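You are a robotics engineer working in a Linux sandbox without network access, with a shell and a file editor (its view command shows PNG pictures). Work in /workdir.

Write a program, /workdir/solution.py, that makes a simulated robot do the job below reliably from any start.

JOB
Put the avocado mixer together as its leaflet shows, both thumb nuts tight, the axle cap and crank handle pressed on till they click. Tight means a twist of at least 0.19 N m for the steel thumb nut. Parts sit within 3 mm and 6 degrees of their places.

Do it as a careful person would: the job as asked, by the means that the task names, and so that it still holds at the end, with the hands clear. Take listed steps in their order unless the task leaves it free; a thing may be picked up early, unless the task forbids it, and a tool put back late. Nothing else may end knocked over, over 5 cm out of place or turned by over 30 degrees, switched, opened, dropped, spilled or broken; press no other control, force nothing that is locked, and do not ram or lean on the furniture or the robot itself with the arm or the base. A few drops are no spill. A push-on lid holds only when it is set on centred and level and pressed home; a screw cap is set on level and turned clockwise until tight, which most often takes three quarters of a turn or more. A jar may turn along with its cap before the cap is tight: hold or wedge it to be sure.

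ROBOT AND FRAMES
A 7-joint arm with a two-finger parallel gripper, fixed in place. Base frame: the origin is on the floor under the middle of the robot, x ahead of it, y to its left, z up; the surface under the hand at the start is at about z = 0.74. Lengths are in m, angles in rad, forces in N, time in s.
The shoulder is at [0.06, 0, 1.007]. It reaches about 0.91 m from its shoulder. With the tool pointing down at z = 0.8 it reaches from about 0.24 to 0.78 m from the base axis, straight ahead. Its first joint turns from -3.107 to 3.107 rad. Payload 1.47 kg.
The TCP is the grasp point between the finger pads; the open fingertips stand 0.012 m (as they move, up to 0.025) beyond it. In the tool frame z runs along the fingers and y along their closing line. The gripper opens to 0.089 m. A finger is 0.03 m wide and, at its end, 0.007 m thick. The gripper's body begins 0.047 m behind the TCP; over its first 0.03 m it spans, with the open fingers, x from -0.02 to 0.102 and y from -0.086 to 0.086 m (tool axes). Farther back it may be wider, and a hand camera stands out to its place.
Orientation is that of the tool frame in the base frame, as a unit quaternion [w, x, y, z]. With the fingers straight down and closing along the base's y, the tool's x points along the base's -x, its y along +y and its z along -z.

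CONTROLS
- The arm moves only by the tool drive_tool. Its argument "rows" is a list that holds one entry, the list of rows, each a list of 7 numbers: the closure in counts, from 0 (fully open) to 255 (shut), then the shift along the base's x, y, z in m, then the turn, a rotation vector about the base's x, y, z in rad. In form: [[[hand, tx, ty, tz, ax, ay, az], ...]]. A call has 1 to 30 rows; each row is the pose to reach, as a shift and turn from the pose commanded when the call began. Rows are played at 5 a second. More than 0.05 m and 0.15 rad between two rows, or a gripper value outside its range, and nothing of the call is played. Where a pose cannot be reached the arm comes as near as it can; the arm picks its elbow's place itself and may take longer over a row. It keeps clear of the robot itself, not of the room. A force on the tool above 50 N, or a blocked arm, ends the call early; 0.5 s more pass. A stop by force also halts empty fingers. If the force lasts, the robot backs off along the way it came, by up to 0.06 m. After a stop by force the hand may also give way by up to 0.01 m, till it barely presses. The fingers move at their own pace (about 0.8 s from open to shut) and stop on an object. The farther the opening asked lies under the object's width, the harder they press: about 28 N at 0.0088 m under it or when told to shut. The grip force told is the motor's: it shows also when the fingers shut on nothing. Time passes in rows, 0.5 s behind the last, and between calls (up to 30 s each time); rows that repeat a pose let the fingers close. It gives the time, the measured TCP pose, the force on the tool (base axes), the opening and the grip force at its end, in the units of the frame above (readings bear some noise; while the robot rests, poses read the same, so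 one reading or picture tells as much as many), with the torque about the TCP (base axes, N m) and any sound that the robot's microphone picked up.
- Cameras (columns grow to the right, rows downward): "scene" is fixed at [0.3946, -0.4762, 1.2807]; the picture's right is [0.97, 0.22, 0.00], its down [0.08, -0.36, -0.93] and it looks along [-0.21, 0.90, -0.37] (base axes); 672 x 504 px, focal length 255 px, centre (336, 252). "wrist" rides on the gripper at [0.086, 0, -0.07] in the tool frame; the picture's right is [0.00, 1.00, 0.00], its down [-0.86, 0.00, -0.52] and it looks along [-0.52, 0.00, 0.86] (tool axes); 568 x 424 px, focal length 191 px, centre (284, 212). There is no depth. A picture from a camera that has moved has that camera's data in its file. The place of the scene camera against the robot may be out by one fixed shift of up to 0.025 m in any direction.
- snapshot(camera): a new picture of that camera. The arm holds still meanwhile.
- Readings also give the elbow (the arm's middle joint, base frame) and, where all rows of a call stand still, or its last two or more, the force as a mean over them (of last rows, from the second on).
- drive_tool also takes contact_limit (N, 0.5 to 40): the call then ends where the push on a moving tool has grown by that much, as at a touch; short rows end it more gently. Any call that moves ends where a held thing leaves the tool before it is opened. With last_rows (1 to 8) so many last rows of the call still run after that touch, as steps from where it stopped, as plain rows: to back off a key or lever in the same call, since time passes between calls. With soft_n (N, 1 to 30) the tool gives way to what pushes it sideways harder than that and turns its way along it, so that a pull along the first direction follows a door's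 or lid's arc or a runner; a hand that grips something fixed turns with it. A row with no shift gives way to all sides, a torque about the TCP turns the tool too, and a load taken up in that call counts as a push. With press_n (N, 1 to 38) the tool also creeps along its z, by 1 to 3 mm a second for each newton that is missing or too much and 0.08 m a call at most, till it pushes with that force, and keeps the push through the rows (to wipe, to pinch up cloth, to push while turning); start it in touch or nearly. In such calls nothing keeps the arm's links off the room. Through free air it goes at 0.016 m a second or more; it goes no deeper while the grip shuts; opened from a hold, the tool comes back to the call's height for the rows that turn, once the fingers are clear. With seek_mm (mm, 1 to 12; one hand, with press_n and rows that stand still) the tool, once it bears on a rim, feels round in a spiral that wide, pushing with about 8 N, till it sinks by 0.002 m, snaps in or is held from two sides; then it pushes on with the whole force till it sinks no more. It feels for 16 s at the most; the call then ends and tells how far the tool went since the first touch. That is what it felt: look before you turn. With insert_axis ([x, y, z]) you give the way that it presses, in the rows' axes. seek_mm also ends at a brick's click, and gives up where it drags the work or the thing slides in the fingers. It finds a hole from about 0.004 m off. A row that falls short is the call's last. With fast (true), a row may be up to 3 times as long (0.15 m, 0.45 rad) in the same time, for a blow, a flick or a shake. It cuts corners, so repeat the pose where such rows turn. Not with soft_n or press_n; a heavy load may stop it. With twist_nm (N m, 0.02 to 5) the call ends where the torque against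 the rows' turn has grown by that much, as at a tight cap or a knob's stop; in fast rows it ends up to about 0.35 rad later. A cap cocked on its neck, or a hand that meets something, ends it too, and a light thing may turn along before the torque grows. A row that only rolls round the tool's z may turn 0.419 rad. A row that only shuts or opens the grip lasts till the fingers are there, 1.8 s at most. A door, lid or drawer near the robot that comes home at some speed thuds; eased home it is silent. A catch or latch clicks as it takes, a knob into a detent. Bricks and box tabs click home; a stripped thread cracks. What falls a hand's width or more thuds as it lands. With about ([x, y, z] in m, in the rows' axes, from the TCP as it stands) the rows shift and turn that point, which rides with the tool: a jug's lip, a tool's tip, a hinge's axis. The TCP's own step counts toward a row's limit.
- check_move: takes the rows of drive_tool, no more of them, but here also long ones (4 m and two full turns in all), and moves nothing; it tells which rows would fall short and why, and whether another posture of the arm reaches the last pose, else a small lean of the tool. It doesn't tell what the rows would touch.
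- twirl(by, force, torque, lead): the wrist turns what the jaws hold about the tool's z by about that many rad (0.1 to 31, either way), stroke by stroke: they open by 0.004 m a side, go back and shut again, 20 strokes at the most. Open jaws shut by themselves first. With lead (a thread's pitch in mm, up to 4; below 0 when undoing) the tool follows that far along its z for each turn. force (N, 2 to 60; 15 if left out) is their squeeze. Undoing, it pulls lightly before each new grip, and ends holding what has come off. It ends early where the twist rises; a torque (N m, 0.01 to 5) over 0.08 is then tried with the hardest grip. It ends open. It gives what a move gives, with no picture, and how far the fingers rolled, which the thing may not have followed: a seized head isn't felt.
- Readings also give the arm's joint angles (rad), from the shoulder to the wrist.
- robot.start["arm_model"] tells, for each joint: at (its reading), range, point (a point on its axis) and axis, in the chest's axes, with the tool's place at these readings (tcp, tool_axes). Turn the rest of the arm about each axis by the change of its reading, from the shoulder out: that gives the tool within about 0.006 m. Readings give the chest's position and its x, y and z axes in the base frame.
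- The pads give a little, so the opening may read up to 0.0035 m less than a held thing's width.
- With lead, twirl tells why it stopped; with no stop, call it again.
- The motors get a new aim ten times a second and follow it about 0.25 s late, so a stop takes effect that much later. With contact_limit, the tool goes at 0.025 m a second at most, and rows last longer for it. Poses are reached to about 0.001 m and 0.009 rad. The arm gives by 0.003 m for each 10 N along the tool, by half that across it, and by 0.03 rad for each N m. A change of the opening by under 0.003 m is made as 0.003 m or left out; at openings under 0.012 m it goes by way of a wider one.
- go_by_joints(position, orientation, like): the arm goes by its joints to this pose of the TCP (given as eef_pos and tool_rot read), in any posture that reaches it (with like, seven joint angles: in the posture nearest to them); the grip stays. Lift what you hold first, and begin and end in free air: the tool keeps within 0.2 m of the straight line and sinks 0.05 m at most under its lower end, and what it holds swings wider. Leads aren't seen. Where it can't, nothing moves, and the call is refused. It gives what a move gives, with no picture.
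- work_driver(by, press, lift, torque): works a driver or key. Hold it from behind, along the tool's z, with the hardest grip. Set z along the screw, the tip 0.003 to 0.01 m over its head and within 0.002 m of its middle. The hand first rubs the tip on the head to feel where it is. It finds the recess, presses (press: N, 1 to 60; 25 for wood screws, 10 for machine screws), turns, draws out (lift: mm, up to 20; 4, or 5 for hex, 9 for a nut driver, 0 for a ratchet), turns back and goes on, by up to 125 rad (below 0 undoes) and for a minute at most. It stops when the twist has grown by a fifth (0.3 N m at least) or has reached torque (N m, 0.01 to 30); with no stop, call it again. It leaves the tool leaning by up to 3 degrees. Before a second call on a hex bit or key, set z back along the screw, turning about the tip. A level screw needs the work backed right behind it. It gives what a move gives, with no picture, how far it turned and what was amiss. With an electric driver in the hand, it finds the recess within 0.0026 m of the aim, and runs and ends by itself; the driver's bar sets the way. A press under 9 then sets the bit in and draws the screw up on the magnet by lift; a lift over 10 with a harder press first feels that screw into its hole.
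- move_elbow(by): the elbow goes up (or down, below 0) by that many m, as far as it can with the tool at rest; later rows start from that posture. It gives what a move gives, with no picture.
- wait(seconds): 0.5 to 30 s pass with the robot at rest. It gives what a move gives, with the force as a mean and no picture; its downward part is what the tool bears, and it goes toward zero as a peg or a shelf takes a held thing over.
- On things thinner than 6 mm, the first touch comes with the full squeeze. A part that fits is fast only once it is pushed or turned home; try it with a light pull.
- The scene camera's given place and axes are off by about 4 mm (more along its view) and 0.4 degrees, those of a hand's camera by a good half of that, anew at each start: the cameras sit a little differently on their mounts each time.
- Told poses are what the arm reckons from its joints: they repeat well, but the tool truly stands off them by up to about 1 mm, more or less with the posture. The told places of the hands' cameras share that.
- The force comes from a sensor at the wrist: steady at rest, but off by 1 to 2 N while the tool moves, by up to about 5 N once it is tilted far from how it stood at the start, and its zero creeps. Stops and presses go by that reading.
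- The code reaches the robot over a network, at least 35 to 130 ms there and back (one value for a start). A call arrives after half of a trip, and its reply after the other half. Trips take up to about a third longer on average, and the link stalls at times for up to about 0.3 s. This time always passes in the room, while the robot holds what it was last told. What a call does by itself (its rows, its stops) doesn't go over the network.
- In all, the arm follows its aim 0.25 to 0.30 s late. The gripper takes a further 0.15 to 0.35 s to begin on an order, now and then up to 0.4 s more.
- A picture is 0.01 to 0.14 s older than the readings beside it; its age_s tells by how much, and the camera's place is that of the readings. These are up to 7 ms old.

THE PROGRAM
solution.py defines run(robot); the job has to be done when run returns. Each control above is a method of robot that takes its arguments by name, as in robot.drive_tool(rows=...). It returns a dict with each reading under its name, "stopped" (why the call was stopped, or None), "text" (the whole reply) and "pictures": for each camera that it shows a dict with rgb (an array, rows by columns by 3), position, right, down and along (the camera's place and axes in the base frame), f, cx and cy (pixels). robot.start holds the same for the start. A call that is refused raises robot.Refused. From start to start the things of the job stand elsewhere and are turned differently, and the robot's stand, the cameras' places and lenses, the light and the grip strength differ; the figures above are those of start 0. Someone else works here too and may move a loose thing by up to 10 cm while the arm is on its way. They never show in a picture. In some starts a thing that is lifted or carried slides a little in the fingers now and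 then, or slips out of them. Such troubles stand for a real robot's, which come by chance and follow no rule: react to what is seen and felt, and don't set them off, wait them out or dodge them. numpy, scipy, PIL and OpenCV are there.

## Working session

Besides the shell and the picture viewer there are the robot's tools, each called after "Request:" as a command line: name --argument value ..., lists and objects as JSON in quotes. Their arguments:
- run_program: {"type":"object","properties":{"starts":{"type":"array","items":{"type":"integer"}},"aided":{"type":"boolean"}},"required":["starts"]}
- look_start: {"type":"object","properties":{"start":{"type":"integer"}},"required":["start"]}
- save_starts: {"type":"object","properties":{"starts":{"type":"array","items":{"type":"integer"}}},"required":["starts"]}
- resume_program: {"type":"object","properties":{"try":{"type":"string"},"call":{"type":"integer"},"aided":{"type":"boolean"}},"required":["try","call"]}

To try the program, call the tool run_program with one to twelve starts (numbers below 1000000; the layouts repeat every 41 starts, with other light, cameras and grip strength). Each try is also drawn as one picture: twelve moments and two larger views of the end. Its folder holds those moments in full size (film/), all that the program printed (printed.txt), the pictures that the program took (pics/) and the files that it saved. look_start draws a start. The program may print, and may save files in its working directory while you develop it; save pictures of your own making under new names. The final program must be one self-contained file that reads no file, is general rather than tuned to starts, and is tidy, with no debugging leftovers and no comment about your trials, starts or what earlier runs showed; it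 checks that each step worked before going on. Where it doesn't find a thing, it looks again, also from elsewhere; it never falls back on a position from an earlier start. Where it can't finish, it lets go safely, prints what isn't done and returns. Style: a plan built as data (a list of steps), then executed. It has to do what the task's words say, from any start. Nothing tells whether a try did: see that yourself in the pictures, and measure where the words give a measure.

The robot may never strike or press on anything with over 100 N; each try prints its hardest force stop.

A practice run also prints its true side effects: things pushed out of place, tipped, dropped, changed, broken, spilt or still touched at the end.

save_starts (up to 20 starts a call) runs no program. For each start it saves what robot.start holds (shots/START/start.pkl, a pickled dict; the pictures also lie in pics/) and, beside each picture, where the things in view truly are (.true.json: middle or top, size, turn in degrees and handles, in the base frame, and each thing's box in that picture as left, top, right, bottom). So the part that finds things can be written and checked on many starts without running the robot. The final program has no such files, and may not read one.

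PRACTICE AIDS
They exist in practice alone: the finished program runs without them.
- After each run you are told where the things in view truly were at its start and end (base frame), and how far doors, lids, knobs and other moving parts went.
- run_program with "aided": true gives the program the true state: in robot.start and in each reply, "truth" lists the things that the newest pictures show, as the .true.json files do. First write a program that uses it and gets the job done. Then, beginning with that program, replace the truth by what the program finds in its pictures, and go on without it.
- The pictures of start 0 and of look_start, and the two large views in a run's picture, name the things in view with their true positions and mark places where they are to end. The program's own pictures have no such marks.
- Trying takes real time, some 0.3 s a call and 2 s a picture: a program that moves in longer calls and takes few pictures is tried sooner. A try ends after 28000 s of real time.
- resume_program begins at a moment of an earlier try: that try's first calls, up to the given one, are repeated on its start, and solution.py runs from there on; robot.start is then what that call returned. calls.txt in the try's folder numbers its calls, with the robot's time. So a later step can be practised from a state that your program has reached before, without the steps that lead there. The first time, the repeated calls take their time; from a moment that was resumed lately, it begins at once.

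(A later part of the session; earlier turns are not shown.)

Request:
run_program --starts '[101,102,104,105,107,108,110,111,124,128,131,144]'

```text
start 101: the program ran to its end; ended at 1199 s after 710 calls; force stops 0; side effects: none; picture: runs/058_start101/film.png
truly, at the start (base frame, m): mixer stand middle [0.469, 0.369, 0.831], turned -53.0 degrees; mixer bowl middle [0.264, 0.583, 0.778], turned -51.0 degrees; splash guard middle [0.648, 0.203, 0.751], turned 86.0 degrees; mashing paddle middle [0.149, 0.513, 0.82], turned -45.0 degrees; gear deck middle [0.351, 0.295, 0.761], turned -49.0 degrees; top plate middle [0.295, 0.247, 0.758], turned -49.0 degrees; short axle middle [0.486, 0.182, 0.772], turned -75.0 degrees; crank axle middle [0.498, 0.136, 0.791], turned -75.0 degrees; brass bushing middle [0.237, 0.199, 0.749], turned 0.0 degrees; small gear middle [0.156, 0.301, 0.75], turned 82.0 degrees; double gear middle [0.475, 0.547, 0.758], turned -14.0 degrees; drive gear middle [0.124, 0.351, 0.758], turned -173.0 degrees; spacer sleeve middle [0.201, 0.239, 0.759], turned -153.0 degrees; spacer sleeve middle [0.574, 0.026, 0.759], turned 149.0 degrees; crank arm middle [0.083, 0.487, 0.765], turned -175.0 degrees; steel thumb nut middle [0.523, -0.041, 0.747], turned 124.0 degrees
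truly, at the end (base frame, m): mixer stand middle [0.469, 0.369, 0.831], turned -53.0 degrees; mixer bowl middle [0.469, 0.37, 0.788], turned -11.0 degrees; splash guard middle [0.47, 0.37, 0.831], turned 104.0 degrees; mashing paddle middle [0.469, 0.369, 0.824], turned -50.0 degrees; gear deck middle [0.469, 0.369, 0.858], turned -53.0 degrees; top plate middle [0.469, 0.369, 0.905], turned -53.0 degrees; double gear middle [0.489, 0.344, 0.882], turned -22.0 degrees; drive gear middle [0.508, 0.318, 0.882], turned 127.0 degrees; spacer sleeve middle [0.409, 0.449, 0.883], turned -162.0 degrees; crank arm middle [0.491, 0.34, 0.928], turned 126.0 degrees; steel thumb nut middle [0.529, 0.289, 0.914], turned 163.0 degrees; steel thumb nut middle [0.409, 0.449, 0.914], turned -1.0 degrees; axle cap middle [0.507, 0.319, 0.943], turned 138.0 degrees; crank handle middle [0.475, 0.362, 0.952], turned -55.0 degrees; plate rest middle [0.322, 0.27, 0.747], turned -49.0 degrees; axle holder middle [0.492, 0.159, 0.748], turned -75.0 degrees
t=1199 calls=710 cpu=99 mem=283M
The mixer is put together.

start 102: the program ran to its end; ended at 1268 s after 756 calls; force stops 0; side effects: none; picture: runs/058_start102/film.png
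truly, at the start (base frame, m): mixer stand middle [0.477, 0.437, 0.831], turned -24.0 degrees; mixer bowl middle [0.292, 0.626, 0.778], turned 45.0 degrees; splash guard middle [0.65, 0.286, 0.751], turned -47.0 degrees; mashing paddle middle [0.184, 0.548, 0.82], turned -45.0 degrees; gear deck middle [0.387, 0.331, 0.761], turned -45.0 degrees; top plate middle [0.335, 0.279, 0.758], turned -45.0 degrees; short axle middle [0.522, 0.202, 0.772], turned -26.0 degrees; crank axle middle [0.565, 0.181, 0.791], turned -26.0 degrees; brass bushing middle [0.607, 0.028, 0.749], turned -178.0 degrees; small gear middle [0.096, 0.457, 0.75], turned 96.0 degrees; double gear middle [0.177, 0.341, 0.758], turned -168.0 degrees; drive gear middle [0.271, 0.255, 0.758], turned -139.0 degrees; spacer sleeve middle [0.594, 0.112, 0.759], turned 151.0 degrees; spacer sleeve middle [0.355, 0.183, 0.759], turned 60.0 degrees; crank arm middle [0.172, 0.614, 0.758], turned -56.0 degrees; steel thumb nut middle [0.739, 0.165, 0.747], turned -10.0 degrees
truly, at the end (base frame, m): mixer stand middle [0.477, 0.437, 0.831], turned -24.0 degrees; mixer bowl middle [0.478, 0.437, 0.788], turned -25.0 degrees; splash guard middle [0.477, 0.437, 0.831], turned -23.0 degrees; gear deck middle [0.477, 0.437, 0.858], turned -24.0 degrees; top plate middle [0.477, 0.437, 0.905], turned -25.0 degrees; double gear middle [0.506, 0.424, 0.882], turned 122.0 degrees; drive gear middle [0.535, 0.411, 0.882], turned -144.0 degrees; spacer sleeve middle [0.386, 0.479, 0.883], turned 80.0 degrees; crank arm middle [0.51, 0.422, 0.928], turned 156.0 degrees; steel thumb nut middle [0.386, 0.478, 0.914], turned 12.0 degrees; axle cap middle [0.534, 0.411, 0.943], turned -107.0 degrees; crank handle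 middle [0.485, 0.433, 0.951], turned -52.0 degrees; plate rest middle [0.361, 0.304, 0.747], turned -45.0 degrees; axle holder middle [0.543, 0.192, 0.748], turned -26.0 degrees; peg board middle [0.189, 0.504, 0.754], turned -45.0 degrees
t=1268 calls=756 cpu=69 mem=294M
The mixer is put together.

start 104: the program ran to its end; ended at 1256 s after 735 calls; force stops 0; side effects: none; picture: runs/058_start104/film.png
truly, at the start (base frame, m): mixer stand middle [0.455, 0.497, 0.831], turned 45.0 degrees; mixer bowl middle [0.295, 0.648, 0.778], turned 40.0 degrees; splash guard middle [0.603, 0.245, 0.751], turned -44.0 degrees; mashing paddle middle [0.149, 0.513, 0.82], turned -45.0 degrees; gear deck middle [0.372, 0.334, 0.761], turned -46.0 degrees; top plate middle [0.318, 0.283, 0.758], turned -46.0 degrees; short axle middle [0.51, 0.192, 0.772], turned -44.0 degrees; crank axle middle [0.545, 0.159, 0.791], turned -44.0 degrees; brass bushing middle [0.409, 0.08, 0.749], turned -101.0 degrees; small gear middle [0.204, 0.597, 0.75], turned 35.0 degrees; double gear middle [0.079, 0.372, 0.758], turned 168.0 degrees; drive gear middle [0.012, 0.458, 0.758], turned 45.0 degrees; spacer sleeve middle [0.304, 0.148, 0.759], turned 88.0 degrees; spacer sleeve middle [0.633, 0.103, 0.759], turned -136.0 degrees; crank arm middle [0.172, 0.424, 0.765], turned 43.0 degrees; steel thumb nut middle [0.54, 0.421, 0.747], turned -135.0 degrees
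truly, at the end (base frame, m): mixer stand middle [0.446, 0.475, 0.831], turned 41.0 degrees; mixer bowl middle [0.446, 0.475, 0.788], turned 17.0 degrees; splash guard middle [0.446, 0.475, 0.831], turned -8.0 degrees; mashing paddle middle [0.446, 0.475, 0.824], turned -140.0 degrees; gear deck middle [0.446, 0.475, 0.858], turned -139.0 degrees; top plate middle [0.446, 0.475, 0.905], turned -139.0 degrees; double gear middle [0.422, 0.454, 0.882], turned 134.0 degrees; drive gear middle [0.398, 0.432, 0.882], turned -16.0 degrees; spacer sleeve middle [0.37, 0.409, 0.883], turned -95.0 degrees; crank arm middle [0.417, 0.451, 0.928], turned 45.0 degrees; steel thumb nut middle [0.371, 0.409, 0.914], turned -79.0 degrees; steel thumb nut middle [0.521, 0.541, 0.914], turned 103.0 degrees; axle cap middle [0.398, 0.433, 0.943], turned 11.0 degrees; crank handle middle [0.436, 0.47, 0.952], turned 146.0 degrees; plate rest middle [0.344, 0.308, 0.747], turned -46.0 degrees; peg board middle [0.154, 0.469, 0.754], turned -45.0 degrees
t=1256 calls=735 cpu=102 mem=275M
The mixer is put together.

start 105: the program ran to its end; ended at 1211 s after 705 calls; force stops 0; side effects: none; picture: runs/058_start105/film.png
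truly, at the start (base frame, m): mixer stand middle [0.544, 0.417, 0.831], turned -45.0 degrees; mixer bowl middle [0.441, 0.711, 0.778], turned -142.0 degrees; splash guard middle [0.718, 0.299, 0.751], turned -61.0 degrees; mashing paddle middle [0.255, 0.548, 0.82], turned -45.0 degrees; gear deck middle [0.458, 0.331, 0.761], turned -45.0 degrees; top plate middle [0.406, 0.279, 0.758], turned -45.0 degrees; short axle middle [0.591, 0.201, 0.772], turned -58.0 degrees; crank axle middle [0.617, 0.16, 0.791], turned -58.0 degrees; brass bushing middle [0.253, 0.339, 0.749], turned 167.0 degrees; small gear middle [0.217, 0.416, 0.75], turned -6.0 degrees; double gear middle [0.384, 0.526, 0.758], turned 28.0 degrees; drive gear middle [0.308, 0.626, 0.758], turned 46.0 degrees; spacer sleeve middle [0.317, 0.273, 0.759], turned -28.0 degrees; spacer sleeve middle [0.466, 0.127, 0.759], turned -100.0 degrees; crank arm middle [0.293, 0.381, 0.76], turned -91.0 degrees; steel thumb nut middle [0.852, 0.189, 0.747], turned 17.0 degrees
truly, at the end (base frame, m): mixer stand middle [0.54, 0.411, 0.831], turned -48.0 degrees; mixer bowl middle [0.54, 0.412, 0.788], turned 157.0 degrees; splash guard middle [0.54, 0.413, 0.831], turned -49.0 degrees; gear deck middle [0.54, 0.412, 0.858], turned -48.0 degrees; top plate middle [0.54, 0.411, 0.905], turned -48.0 degrees; double gear middle [0.562, 0.388, 0.882], turned -5.0 degrees; drive gear middle [0.583, 0.364, 0.882], turned -42.0 degrees; spacer sleeve middle [0.473, 0.486, 0.883], turned -59.0 degrees; steel thumb nut middle [0.607, 0.337, 0.914], turned 105.0 degrees; steel thumb nut middle [0.474, 0.486, 0.914], turned -172.0 degrees; axle cap middle [0.581, 0.365, 0.943], turned 62.0 degrees; crank handle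 middle [0.542, 0.401, 0.952], turned 132.0 degrees; plate rest middle [0.431, 0.304, 0.747], turned -45.0 degrees; axle holder middle [0.604, 0.181, 0.748], turned -58.0 degrees; peg board middle [0.26, 0.504, 0.754], turned -45.0 degrees
t=1211 calls=705 cpu=80 mem=281M
The mixer is put together.

start 107: the program ran to its end; ended at 1180 s after 721 calls; force stops 0; side effects: none; picture: runs/058_start107/film.png
truly, at the start (base frame, m): mixer stand middle [0.509, 0.288, 0.831], turned -45.0 degrees; mixer bowl middle [0.516, 0.592, 0.778], turned 175.0 degrees; splash guard middle [0.674, 0.135, 0.751], turned -39.0 degrees; mashing paddle middle [0.22, 0.442, 0.82], turned -45.0 degrees; gear deck middle [0.418, 0.232, 0.761], turned -44.0 degrees; top plate middle [0.366, 0.179, 0.758], turned -44.0 degrees; short axle middle [0.519, 0.066, 0.772], turned -75.0 degrees; crank axle middle [0.532, 0.02, 0.791], turned -75.0 degrees; brass bushing middle [0.615, 0.441, 0.749], turned -10.0 degrees; small gear middle [0.192, 0.251, 0.75], turned 3.0 degrees; double gear middle [0.236, 0.188, 0.758], turned 84.0 degrees; drive gear middle [0.253, 0.512, 0.758], turned -10.0 degrees; spacer sleeve middle [0.616, -0.053, 0.759], turned -30.0 degrees; spacer sleeve middle [0.365, 0.081, 0.759], turned -67.0 degrees; crank arm middle [0.095, 0.43, 0.749], turned -82.0 degrees; steel thumb nut middle [0.717, 0.022, 0.747], turned -66.0 degrees
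truly, at the end (base frame, m): mixer stand middle [0.509, 0.288, 0.831], turned -45.0 degrees; mixer bowl middle [0.508, 0.288, 0.788], turned 42.0 degrees; splash guard middle [0.509, 0.289, 0.831], turned -31.0 degrees; mashing paddle middle [0.508, 0.288, 0.824], turned -43.0 degrees; gear deck middle [0.508, 0.288, 0.858], turned -45.0 degrees; top plate middle [0.509, 0.288, 0.905], turned -46.0 degrees; brass bushing middle [0.509, 0.288, 0.863], turned -41.0 degrees; small gear middle [0.508, 0.288, 0.882], turned 77.0 degrees; double gear middle [0.531, 0.266, 0.882], turned 174.0 degrees; drive gear middle [0.553, 0.243, 0.882], turned -105.0 degrees; spacer sleeve middle [0.438, 0.359, 0.883], turned -37.0 degrees; crank arm middle [0.534, 0.262, 0.928], turned 134.0 degrees; steel thumb nut middle [0.579, 0.217, 0.914], turned 176.0 degrees; steel thumb nut middle [0.439, 0.359, 0.914], turned 97.0 degrees; axle cap middle [0.552, 0.244, 0.943], turned 77.0 degrees; crank handle middle [0.515, 0.281, 0.952], turned -73.0 degrees
t=1180 calls=721 cpu=83 mem=296M
The mixer is put together.

start 108: the program ran to its end; ended at 1261 s after 783 calls; force stops 0; side effects: none; picture: runs/058_start108/film.png
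truly, at the start (base frame, m): mixer stand middle [0.656, -0.101, 0.831], turned 167.0 degrees; mixer bowl middle [0.521, 0.074, 0.778], turned -91.0 degrees; splash guard middle [0.559, -0.27, 0.751], turned 178.0 degrees; mashing paddle middle [0.396, 0.189, 0.82], turned -93.0 degrees; gear deck middle [0.416, -0.125, 0.761], turned -84.0 degrees; top plate middle [0.342, -0.133, 0.758], turned -84.0 degrees; short axle middle [0.444, -0.297, 0.772], turned -111.0 degrees; crank axle middle [0.427, -0.342, 0.791], turned -111.0 degrees; brass bushing middle [0.374, -0.434, 0.749], turned 113.0 degrees; small gear middle [0.671, 0.063, 0.75], turned 143.0 degrees; double gear middle [0.256, 0.17, 0.758], turned 11.0 degrees; drive gear middle [0.26, -0.136, 0.758], turned -29.0 degrees; spacer sleeve middle [0.361, -0.287, 0.759], turned 39.0 degrees; spacer sleeve middle [0.3, -0.486, 0.759], turned -77.0 degrees; crank arm middle [0.507, 0.189, 0.755], turned -151.0 degrees; steel thumb nut middle [0.321, -0.35, 0.747], turned -108.0 degrees
truly, at the end (base frame, m): mixer stand middle [0.599, -0.097, 0.831], turned 164.0 degrees; mixer bowl middle [0.599, -0.097, 0.788], turned -108.0 degrees; splash guard middle [0.598, -0.097, 0.831], turned -158.0 degrees; mashing paddle middle [0.599, -0.097, 0.824], turned 165.0 degrees; gear deck middle [0.599, -0.097, 0.858], turned 164.0 degrees; top plate middle [0.599, -0.096, 0.905], turned 164.0 degrees; small gear middle [0.599, -0.097, 0.882], turned 105.0 degrees; double gear middle [0.568, -0.088, 0.882], turned -50.0 degrees; drive gear middle [0.537, -0.079, 0.882], turned -16.0 degrees; spacer sleeve middle [0.695, -0.123, 0.883], turned 68.0 degrees; spacer sleeve middle [0.503, -0.069, 0.883], turned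 -33.0 degrees; crank arm middle [0.563, -0.086, 0.928], turned -14.0 degrees; steel thumb nut middle [0.503, -0.07, 0.914], turned -78.0 degrees; steel thumb nut middle [0.695, -0.124, 0.914], turned 29.0 degrees; axle cap middle [0.538, -0.079, 0.943], turned 43.0 degrees; crank handle middle [0.59, -0.092, 0.952], turned 73.0 degrees
t=1261 calls=783 cpu=79 mem=290M
The mixer is put together.

start 110: the program ran to its end; ended at 1346 s after 829 calls; force stops 0; side effects: none; picture: runs/058_start110/film.png
truly, at the start (base frame, m): mixer stand middle [0.491, 0.448, 0.831], turned -42.0 degrees; mixer bowl middle [0.385, 0.703, 0.778], turned 61.0 degrees; splash guard middle [0.654, 0.312, 0.751], turned -48.0 degrees; mashing paddle middle [0.22, 0.583, 0.82], turned -45.0 degrees; gear deck middle [0.422, 0.354, 0.761], turned -42.0 degrees; top plate middle [0.372, 0.299, 0.758], turned -42.0 degrees; short axle middle [0.556, 0.262, 0.772], turned -46.0 degrees; crank axle middle [0.59, 0.228, 0.791], turned -46.0 degrees; brass bushing middle [0.534, 0.119, 0.749], turned 27.0 degrees; small gear middle [0.178, 0.456, 0.75], turned -29.0 degrees; double gear middle [0.08, 0.549, 0.758], turned 42.0 degrees; drive gear middle [0.128, 0.494, 0.758], turned 86.0 degrees; spacer sleeve middle [0.733, 0.359, 0.759], turned 133.0 degrees; spacer sleeve middle [0.826, 0.241, 0.759], turned 158.0 degrees; crank arm middle [0.221, 0.392, 0.755], turned 16.0 degrees; steel thumb nut middle [0.459, 0.171, 0.747], turned 76.0 degrees
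truly, at the end (base frame, m): mixer stand middle [0.491, 0.448, 0.831], turned -42.0 degrees; mixer bowl middle [0.491, 0.448, 0.788], turned -102.0 degrees; splash guard middle [0.491, 0.448, 0.831], turned 5.0 degrees; gear deck middle [0.491, 0.448, 0.858], turned -42.0 degrees; top plate middle [0.491, 0.448, 0.905], turned -42.0 degrees; double gear middle [0.515, 0.427, 0.882], turned -59.0 degrees; drive gear middle [0.538, 0.405, 0.882], turned 17.0 degrees; crank arm middle [0.518, 0.424, 0.928], turned 137.0 degrees; steel thumb nut middle [0.417, 0.515, 0.914], turned 80.0 degrees; steel thumb nut middle [0.566, 0.381, 0.914], turned 96.0 degrees; axle cap middle [0.537, 0.406, 0.943], turned 29.0 degrees; crank handle middle [0.498, 0.442, 0.951], turned -54.0 degrees; plate rest middle [0.396, 0.326, 0.747], turned -42.0 degrees; axle holder middle [0.573, 0.245, 0.748], turned -46.0 degrees; peg board middle [0.224, 0.539, 0.754], turned -45.0 degrees
[splash guard c95]   TROUBLE it slipped out of the fingers
[cap c762]   TROUBLE it slipped out of the fingers
t=1346 calls=829 cpu=87 mem=296M
The mixer is put together.

start 111: the program ran to its end; ended at 1197 s after 730 calls; force stops 0; side effects: none; picture: runs/058_start111/film.png
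truly, at the start (base frame, m): mixer stand middle [0.573, -0.127, 0.831], turned -96.0 degrees; mixer bowl middle [0.687, 0.09, 0.778], turned -23.0 degrees; splash guard middle [0.561, -0.332, 0.751], turned -93.0 degrees; mashing paddle middle [0.418, 0.157, 0.82], turned -90.0 degrees; gear deck middle [0.43, -0.145, 0.761], turned 100.0 degrees; top plate middle [0.373, -0.12, 0.758], turned -80.0 degrees; short axle middle [0.415, -0.319, 0.772], turned -98.0 degrees; crank axle middle [0.408, -0.367, 0.791], turned -98.0 degrees; brass bushing middle [0.537, -0.433, 0.749], turned -3.0 degrees; small gear middle [0.285, -0.048, 0.75], turned -78.0 degrees; double gear middle [0.285, 0.131, 0.758], turned -166.0 degrees; drive gear middle [0.408, 0.044, 0.768], turned -70.0 degrees; spacer sleeve middle [0.584, -0.444, 0.759], turned -164.0 degrees; spacer sleeve middle [0.482, -0.448, 0.759], turned -108.0 degrees; crank arm middle [0.554, 0.07, 0.755], turned -45.0 degrees; steel thumb nut middle [0.36, -0.474, 0.747], turned -82.0 degrees
truly, at the end (base frame, m): mixer stand middle [0.573, -0.127, 0.831], turned -96.0 degrees; mixer bowl middle [0.573, -0.127, 0.788], turned -103.0 degrees; splash guard middle [0.573, -0.127, 0.831], turned -84.0 degrees; mashing paddle middle [0.572, -0.127, 0.824], turned -95.0 degrees; gear deck middle [0.573, -0.127, 0.858], turned -96.0 degrees; top plate middle [0.573, -0.127, 0.905], turned -96.0 degrees; brass bushing middle [0.573, -0.127, 0.863], turned -9.0 degrees; small gear middle [0.572, -0.127, 0.882], turned -33.0 degrees; double gear middle [0.57, -0.159, 0.882], turned -112.0 degrees; drive gear middle [0.566, -0.19, 0.882], turned -157.0 degrees; spacer sleeve middle [0.582, -0.027, 0.883], turned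 -123.0 degrees; crank arm middle [0.57, -0.163, 0.928], turned 82.0 degrees; steel thumb nut middle [0.583, -0.028, 0.914], turned -40.0 degrees; steel thumb nut middle [0.563, -0.227, 0.914], turned 97.0 degrees; crank handle middle [0.573, -0.136, 0.951], turned -29.0 degrees; plate rest middle [0.408, -0.114, 0.747], turned -80.0 degrees
[handle c629]   TROUBLE it has been moved
t=1197 calls=730 cpu=76 mem=291M
The mixer is put together.

start 124: the program ran to its end; ended at 651 s after 357 calls; force stops 0; side effects: none; picture: runs/058_start124/film.png
truly, at the start (base frame, m): mixer stand middle [0.644, 0.439, 0.831], turned -97.0 degrees; mixer bowl middle [0.461, 0.562, 0.778], turned 47.0 degrees; splash guard middle [0.754, 0.16, 0.751], turned -43.0 degrees; mashing paddle middle [0.291, 0.442, 0.82], turned -45.0 degrees; gear deck middle [0.538, 0.249, 0.756], turned -36.0 degrees; top plate middle [0.454, 0.2, 0.758], turned -56.0 degrees; short axle middle [0.608, 0.077, 0.772], turned -48.0 degrees; crank axle middle [0.64, 0.042, 0.791], turned -48.0 degrees; brass bushing middle [0.594, 0.024, 0.749], turned 138.0 degrees; small gear middle [0.208, 0.338, 0.75], turned -107.0 degrees; double gear middle [0.298, 0.546, 0.758], turned 64.0 degrees; drive gear middle [0.15, 0.466, 0.758], turned -179.0 degrees; spacer sleeve middle [0.652, -0.02, 0.759], turned -43.0 degrees; spacer sleeve middle [0.6, -0.053, 0.759], turned -142.0 degrees; crank arm middle [0.254, 0.263, 0.755], turned -60.0 degrees; steel thumb nut middle [0.374, 0.152, 0.747], turned -92.0 degrees
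truly, at the end (base frame, m): mixer stand middle [0.553, 0.385, 0.831], turned -54.0 degrees; mixer bowl middle [0.553, 0.385, 0.788], turned -36.0 degrees; splash guard middle [0.553, 0.385, 0.831], turned -21.0 degrees; mashing paddle middle [0.553, 0.385, 0.824], turned -53.0 degrees; gear deck middle [0.553, 0.385, 0.858], turned -54.0 degrees; top plate middle [0.447, 0.202, 0.758], turned -58.0 degrees; short axle middle [0.572, 0.36, 0.88], turned 6.0 degrees; crank axle middle [0.582, 0.213, 0.744], turned -86.0 degrees; brass bushing middle [0.553, 0.385, 0.863], turned 160.0 degrees; small gear middle [0.208, 0.338, 0.75], turned -107.0 degrees; double gear middle [0.298, 0.546, 0.758], turned 64.0 degrees; drive gear middle [0.15, 0.466, 0.758], turned -179.0 degrees; spacer sleeve middle [0.652, -0.02, 0.759], turned -43.0 degrees; spacer sleeve middle [0.6, -0.053, 0.759], turned -142.0 degrees; crank arm middle [0.254, 0.263, 0.755], turned -60.0 degrees; steel thumb nut middle [0.374, 0.152, 0.747], turned -92.0 degrees
[crank axle c244]   TROUBLE it slipped out of the fingers
[crank axle c258]   TROUBLE the fingers did not close on it as they should
[crank axle c268]   TROUBLE the fingers did not close on it as they should
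[crank axle c280]   TROUBLE the fingers met something on their way down
[crank axle c290]   TROUBLE the fingers did not close on it as they should
[crank axle c301]   TROUBLE it has been moved
[crank axle c309]   TROUBLE the fingers met something on their way down
[crank axle c317]   TROUBLE the fingers met something on their way down
[crank axle c331]   TROUBLE the fingers did not close on it as they should
[crank axle c338]   TROUBLE it has been moved
[crank axle c346]   TROUBLE the fingers met something on their way down
[crank axle c354]   TROUBLE the fingers met something on their way down
t=651 calls=357 cpu=75 mem=248M
Stopped at the crank axle: the fingers met something on their way down. Not fitted: crank axle, small gear, double gear, drive gear, first sleeve, second sleeve, top plate, first nut, second nut, crank arm, handle, cap.

start 128: the program ran to its end; ended at 1266 s after 747 calls; force stops 0; side effects: none; picture: runs/058_start128/film.png
truly, at the start (base frame, m): mixer stand middle [0.504, 0.396, 0.831], turned -127.0 degrees; mixer bowl middle [0.486, 0.624, 0.778], turned -147.0 degrees; splash guard middle [0.579, 0.246, 0.751], turned 39.0 degrees; mashing paddle middle [0.22, 0.442, 0.82], turned -45.0 degrees; gear deck middle [0.413, 0.231, 0.761], turned -50.0 degrees; top plate middle [0.356, 0.183, 0.758], turned -50.0 degrees; short axle middle [0.582, 0.084, 0.772], turned -24.0 degrees; crank axle middle [0.626, 0.064, 0.791], turned -24.0 degrees; brass bushing middle [0.324, 0.114, 0.749], turned 69.0 degrees; small gear middle [0.119, 0.489, 0.75], turned 92.0 degrees; double gear middle [0.127, 0.326, 0.758], turned -118.0 degrees; drive gear middle [0.068, 0.391, 0.758], turned 10.0 degrees; spacer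 sleeve middle [0.816, 0.133, 0.759], turned 176.0 degrees; spacer sleeve middle [0.458, 0.058, 0.759], turned 102.0 degrees; crank arm middle [0.208, 0.274, 0.749], turned 34.0 degrees; steel thumb nut middle [0.607, -0.044, 0.747], turned -173.0 degrees
truly, at the end (base frame, m): mixer stand middle [0.462, 0.399, 0.831], turned -89.0 degrees; mixer bowl middle [0.462, 0.399, 0.788], turned 169.0 degrees; splash guard middle [0.462, 0.399, 0.831], turned 56.0 degrees; gear deck middle [0.462, 0.398, 0.858], turned -88.0 degrees; top plate middle [0.461, 0.399, 0.905], turned -89.0 degrees; double gear middle [0.462, 0.366, 0.882], turned -132.0 degrees; drive gear middle [0.463, 0.335, 0.882], turned -31.0 degrees; crank arm middle [0.463, 0.363, 0.928], turned 89.0 degrees; steel thumb nut middle [0.459, 0.499, 0.914], turned -140.0 degrees; steel thumb nut middle [0.464, 0.299, 0.914], turned -55.0 degrees; axle cap middle [0.463, 0.337, 0.943], turned 93.0 degrees; crank handle middle [0.464, 0.39, 0.951], turned 125.0 degrees; plate rest middle [0.383, 0.206, 0.747], turned -50.0 degrees; peg board middle [0.224, 0.398, 0.754], turned -45.0 degrees; axle holder middle [0.604, 0.074, 0.748], turned -25.0 degrees
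t=1266 calls=747 cpu=93 mem=276M
The mixer is put together.

start 131: the program ran to its end; ended at 1208 s after 712 calls; force stops 0; side effects: none; picture: runs/058_start131/film.png
truly, at the start (base frame, m): mixer stand middle [0.516, 0.315, 0.831], turned -47.0 degrees; mixer bowl middle [0.543, 0.578, 0.778], turned -29.0 degrees; splash guard middle [0.65, 0.163, 0.751], turned -49.0 degrees; mashing paddle middle [0.22, 0.442, 0.82], turned -45.0 degrees; gear deck middle [0.317, 0.141, 0.746], turned -47.0 degrees; top plate middle [0.374, 0.193, 0.758], turned -42.0 degrees; short axle middle [0.551, 0.078, 0.772], turned -17.0 degrees; crank axle middle [0.597, 0.064, 0.791], turned -17.0 degrees; brass bushing middle [0.708, 0.068, 0.749], turned -73.0 degrees; small gear middle [0.192, 0.27, 0.75], turned 68.0 degrees; double gear middle [0.352, 0.615, 0.758], turned -53.0 degrees; drive gear middle [0.289, 0.486, 0.758], turned -25.0 degrees; spacer sleeve middle [0.527, 0.022, 0.759], turned 103.0 degrees; spacer sleeve middle [0.745, -0.005, 0.759], turned 58.0 degrees; crank arm middle [0.132, 0.354, 0.749], turned 153.0 degrees; steel thumb nut middle [0.582, -0.092, 0.747], turned -97.0 degrees
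truly, at the end (base frame, m): mixer stand middle [0.516, 0.315, 0.831], turned -46.0 degrees; mixer bowl middle [0.516, 0.316, 0.788], turned -164.0 degrees; splash guard middle [0.516, 0.315, 0.831], turned -27.0 degrees; mashing paddle middle [0.516, 0.316, 0.824], turned -44.0 degrees; gear deck middle [0.516, 0.315, 0.858], turned -47.0 degrees; top plate middle [0.516, 0.315, 0.905], turned -47.0 degrees; brass bushing middle [0.516, 0.316, 0.863], turned -44.0 degrees; small gear middle [0.516, 0.315, 0.883], turned 73.0 degrees; double gear middle [0.538, 0.292, 0.882], turned -130.0 degrees; drive gear middle [0.559, 0.269, 0.882], turned -47.0 degrees; spacer sleeve middle [0.447, 0.388, 0.883], turned -139.0 degrees; crank arm middle [0.541, 0.289, 0.928], turned 132.0 degrees; steel thumb nut middle [0.585, 0.243, 0.914], turned -127.0 degrees; steel thumb nut middle [0.447, 0.388, 0.914], turned -139.0 degrees; axle cap middle [0.558, 0.27, 0.943], turned -149.0 degrees; crank handle middle [0.522, 0.309, 0.952], turned -51.0 degrees
t=1208 calls=712 cpu=87 mem=275M
The mixer is put together.

start 144: the program ran to its end; ended at 1257 s after 713 calls; force stops 0; side effects: none; picture: runs/058_start144/film.png
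truly, at the start (base frame, m): mixer stand middle [0.602, 0.385, 0.831], turned -120.0 degrees; mixer bowl middle [0.412, 0.492, 0.778], turned -88.0 degrees; splash guard middle [0.688, 0.143, 0.751], turned -45.0 degrees; mashing paddle middle [0.265, 0.398, 0.82], turned -42.0 degrees; gear deck middle [0.495, 0.222, 0.761], turned -56.0 degrees; top plate middle [0.433, 0.181, 0.758], turned -56.0 degrees; short axle middle [0.63, 0.065, 0.772], turned -49.0 degrees; crank axle middle [0.662, 0.029, 0.791], turned -49.0 degrees; brass bushing middle [0.513, -0.03, 0.749], turned -94.0 degrees; small gear middle [0.174, 0.444, 0.75], turned 41.0 degrees; double gear middle [0.372, 0.364, 0.759], turned 54.0 degrees; drive gear middle [0.169, 0.37, 0.768], turned 136.0 degrees; spacer sleeve middle [0.675, -0.101, 0.759], turned -9.0 degrees; spacer sleeve middle [0.668, -0.159, 0.759], turned -21.0 degrees; crank arm middle [0.255, 0.223, 0.755], turned -7.0 degrees; steel thumb nut middle [0.752, 0.059, 0.747], turned -66.0 degrees
truly, at the end (base frame, m): mixer stand middle [0.546, 0.351, 0.831], turned -72.0 degrees; mixer bowl middle [0.546, 0.35, 0.788], turned -43.0 degrees; splash guard middle [0.547, 0.35, 0.831], turned -32.0 degrees; mashing paddle middle [0.546, 0.351, 0.824], turned -74.0 degrees; gear deck middle [0.546, 0.351, 0.858], turned -72.0 degrees; top plate middle [0.546, 0.351, 0.905], turned -72.0 degrees; small gear middle [0.546, 0.351, 0.882], turned -14.0 degrees; double gear middle [0.555, 0.321, 0.882], turned 88.0 degrees; drive gear middle [0.566, 0.291, 0.882], turned 169.0 degrees; spacer sleeve middle [0.515, 0.446, 0.883], turned 87.0 degrees; crank arm middle [0.556, 0.316, 0.928], turned 109.0 degrees; steel thumb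 nut middle [0.577, 0.256, 0.914], turned -48.0 degrees; steel thumb nut middle [0.515, 0.446, 0.914], turned 124.0 degrees; axle cap middle [0.564, 0.291, 0.943], turned 89.0 degrees; crank handle middle [0.546, 0.341, 0.952], turned -57.0 degrees; plate rest middle [0.463, 0.201, 0.747], turned -56.0 degrees
[bushing c181]   TROUBLE it has been moved
t=1257 calls=713 cpu=82 mem=290M
The mixer is put together.
```

```bash
cd /workdir/dev; sed -n '/== 6 crank axle/,$p' ../runs/058_start124/log.txt | grep -v -E "out of reach|search| inf" | cut -c1-95 | sed -n 5,42p
```

```text
   picked w 8.6 [-0.1  0.  -0.3] [ 0.  -0.2 -0.3]
     >> 243 stopped in row 10: the held thing left the tool; the commanded pose is now the meas
  TROUBLE it slipped out of the fingers
   located c253 p70 [0.589 0.207 0.744] r 0.57 fit 0.54 
   plan crank axle 4 5.6 pitch -90 6 [ 0.   0.  88.5] roll 80 80
   there? 0.44 of 0.50, fit 0.54 [-0.8  7.2  0. ]
   picked w 0.0 [ 0.3 -0.  -1.9] [ 0.2 -0.2 -0.1]
  TROUBLE the fingers did not close on it as they should
   located c263 p73 [0.589 0.21  0.744] r 0.57 fit 0.51 
   plan crank axle 4 5.8 pitch 90 6 [ 0.   0.  88.5] roll -99 -99
   there? 0.51 of 0.55, fit 0.51 [0.8 6.4 0. ]
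   picked w 0.0 [-0.1  0.  -1.9] [ 0.4 -1.1 -0.2]
  TROUBLE the fingers did not close on it as they should
   located c277 p78 [0.588 0.212 0.744] r 0.57 fit 0.51 
   plan crank axle 4 14.8 pitch -90 6 [ 0.   0.  88.5] roll 80 80
   there? 0.50 of 0.50, fit 0.51 [-0.8  2.4  0. ]
  TROUBLE the fingers met something on their way down
   located c285 p81 [0.589 0.207 0.744] r 0.57 fit 0.50 
   plan crank axle 4 8.7 pitch 90 6 [ 0.   0.  88.5] roll -100 -100
   there? 0.52 of 0.52, fit 0.50 [1.6 0.  0. ]
   picked w 0.0 [ 0.4  0.  -1.5] [ 0.1  0.  -0.2]
  TROUBLE the fingers did not close on it as they should
   located c299 p86 [0.588 0.226 0.745] r 0.57 fit 0.49 
   plan crank axle 4 18.7 pitch 90 6 [ 0.   0.  88.5] roll -102 -102
   there? 0.49 of 0.59, fit 0.49 [-2.4 -7.2 -0. ]
  TROUBLE it has been moved
   located c306 p89 [0.586 0.222 0.745] r 0.57 fit 0.56 
   plan crank axle 4 19.9 pitch -90 6 [ 0.   0.  88.5] roll 79 79
   there? 0.51 of 0.53, fit 0.56 [ 0.8 -6.4  0. ]
  TROUBLE the fingers met something on their way down
   located c314 p92 [0.586 0.215 0.745] r 0.57 fit 0.57 
   plan crank axle 4 19.9 pitch 90 6 [ 0.   0.  88.5] roll -101 -101
   there? 0.60 of 0.60, fit 0.57 [0.8 0.8 0. ]
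  TROUBLE the fingers met something on their way down
   located c326 p97 [0.588 0.198 0.745] r 0.56 fit 0.41 
   plan crank axle 4 21.0 pitch 125 6 [ 0.   0.  88.6] roll 72 72
   there? 0.47 of 0.52, fit 0.41 [-0.8  7.2  0. ]
   picked w 10.1 [-0.3  0.   0.3] [-4.4 -1.9  2.1]
```

```bash
cd /workdir/dev; wc -l src/*
```

```text
   124 src/10_base.py
   118 src/20_shapes.py
   186 src/25_parts.py
   204 src/30_vision.py
   232 src/35_finder.py
   260 src/40_arm.py
   122 src/45_relief.py
   151 src/50_bench.py
    54 src/55_pilot.py
   311 src/60_eye.py
   338 src/70_grasp.py
   436 src/80_skills.py
    65 src/90_plan.py
  2601 total
Mast (scene camera's side) at (-.12,+-.16): wrist azimuth limited to 116 deg
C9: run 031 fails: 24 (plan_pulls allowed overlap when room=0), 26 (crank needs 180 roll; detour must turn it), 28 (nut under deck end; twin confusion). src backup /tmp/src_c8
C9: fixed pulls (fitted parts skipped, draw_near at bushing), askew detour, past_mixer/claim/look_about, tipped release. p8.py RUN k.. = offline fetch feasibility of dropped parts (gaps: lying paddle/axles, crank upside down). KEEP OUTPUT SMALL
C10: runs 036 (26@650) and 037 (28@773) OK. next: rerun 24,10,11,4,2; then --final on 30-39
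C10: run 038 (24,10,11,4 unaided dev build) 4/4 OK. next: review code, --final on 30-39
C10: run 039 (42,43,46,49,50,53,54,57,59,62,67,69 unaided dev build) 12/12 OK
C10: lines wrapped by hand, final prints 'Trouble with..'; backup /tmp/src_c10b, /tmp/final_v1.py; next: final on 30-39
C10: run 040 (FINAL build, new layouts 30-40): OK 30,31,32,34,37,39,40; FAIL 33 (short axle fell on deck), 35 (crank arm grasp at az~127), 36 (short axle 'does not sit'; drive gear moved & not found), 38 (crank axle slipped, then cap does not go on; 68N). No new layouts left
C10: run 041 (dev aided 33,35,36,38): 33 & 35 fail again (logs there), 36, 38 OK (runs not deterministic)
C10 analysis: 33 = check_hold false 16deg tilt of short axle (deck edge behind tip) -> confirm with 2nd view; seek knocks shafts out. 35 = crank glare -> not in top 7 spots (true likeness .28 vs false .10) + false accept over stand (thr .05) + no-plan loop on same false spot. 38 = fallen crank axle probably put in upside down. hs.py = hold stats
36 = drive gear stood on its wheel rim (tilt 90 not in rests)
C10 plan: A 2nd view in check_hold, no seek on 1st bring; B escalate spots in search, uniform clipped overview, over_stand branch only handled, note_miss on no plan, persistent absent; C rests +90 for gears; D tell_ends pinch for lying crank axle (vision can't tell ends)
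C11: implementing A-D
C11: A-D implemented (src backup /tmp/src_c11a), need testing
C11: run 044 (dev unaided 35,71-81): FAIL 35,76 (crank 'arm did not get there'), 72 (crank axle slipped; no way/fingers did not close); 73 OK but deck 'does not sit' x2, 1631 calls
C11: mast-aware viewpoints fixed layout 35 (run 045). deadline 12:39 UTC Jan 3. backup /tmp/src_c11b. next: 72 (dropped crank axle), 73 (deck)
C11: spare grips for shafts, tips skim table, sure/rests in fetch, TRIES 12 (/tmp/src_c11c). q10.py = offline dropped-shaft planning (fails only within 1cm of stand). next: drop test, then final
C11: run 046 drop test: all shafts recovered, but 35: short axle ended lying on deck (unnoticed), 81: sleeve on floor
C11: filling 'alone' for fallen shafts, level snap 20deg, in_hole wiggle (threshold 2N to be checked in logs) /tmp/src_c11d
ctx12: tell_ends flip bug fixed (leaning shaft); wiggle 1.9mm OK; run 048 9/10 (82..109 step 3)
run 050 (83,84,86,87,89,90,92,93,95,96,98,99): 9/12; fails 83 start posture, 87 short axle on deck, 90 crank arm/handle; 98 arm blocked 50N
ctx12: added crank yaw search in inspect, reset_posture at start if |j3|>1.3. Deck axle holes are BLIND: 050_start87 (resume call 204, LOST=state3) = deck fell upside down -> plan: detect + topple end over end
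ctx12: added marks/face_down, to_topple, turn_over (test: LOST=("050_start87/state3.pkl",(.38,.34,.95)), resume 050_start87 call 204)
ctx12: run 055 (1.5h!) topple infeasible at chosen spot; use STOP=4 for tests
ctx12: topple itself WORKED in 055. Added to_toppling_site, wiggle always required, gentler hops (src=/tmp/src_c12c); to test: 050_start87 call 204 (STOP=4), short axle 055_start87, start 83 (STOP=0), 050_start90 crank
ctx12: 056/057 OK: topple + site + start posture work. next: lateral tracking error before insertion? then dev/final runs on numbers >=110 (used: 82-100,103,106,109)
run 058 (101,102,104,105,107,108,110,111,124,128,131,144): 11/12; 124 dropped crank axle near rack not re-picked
```

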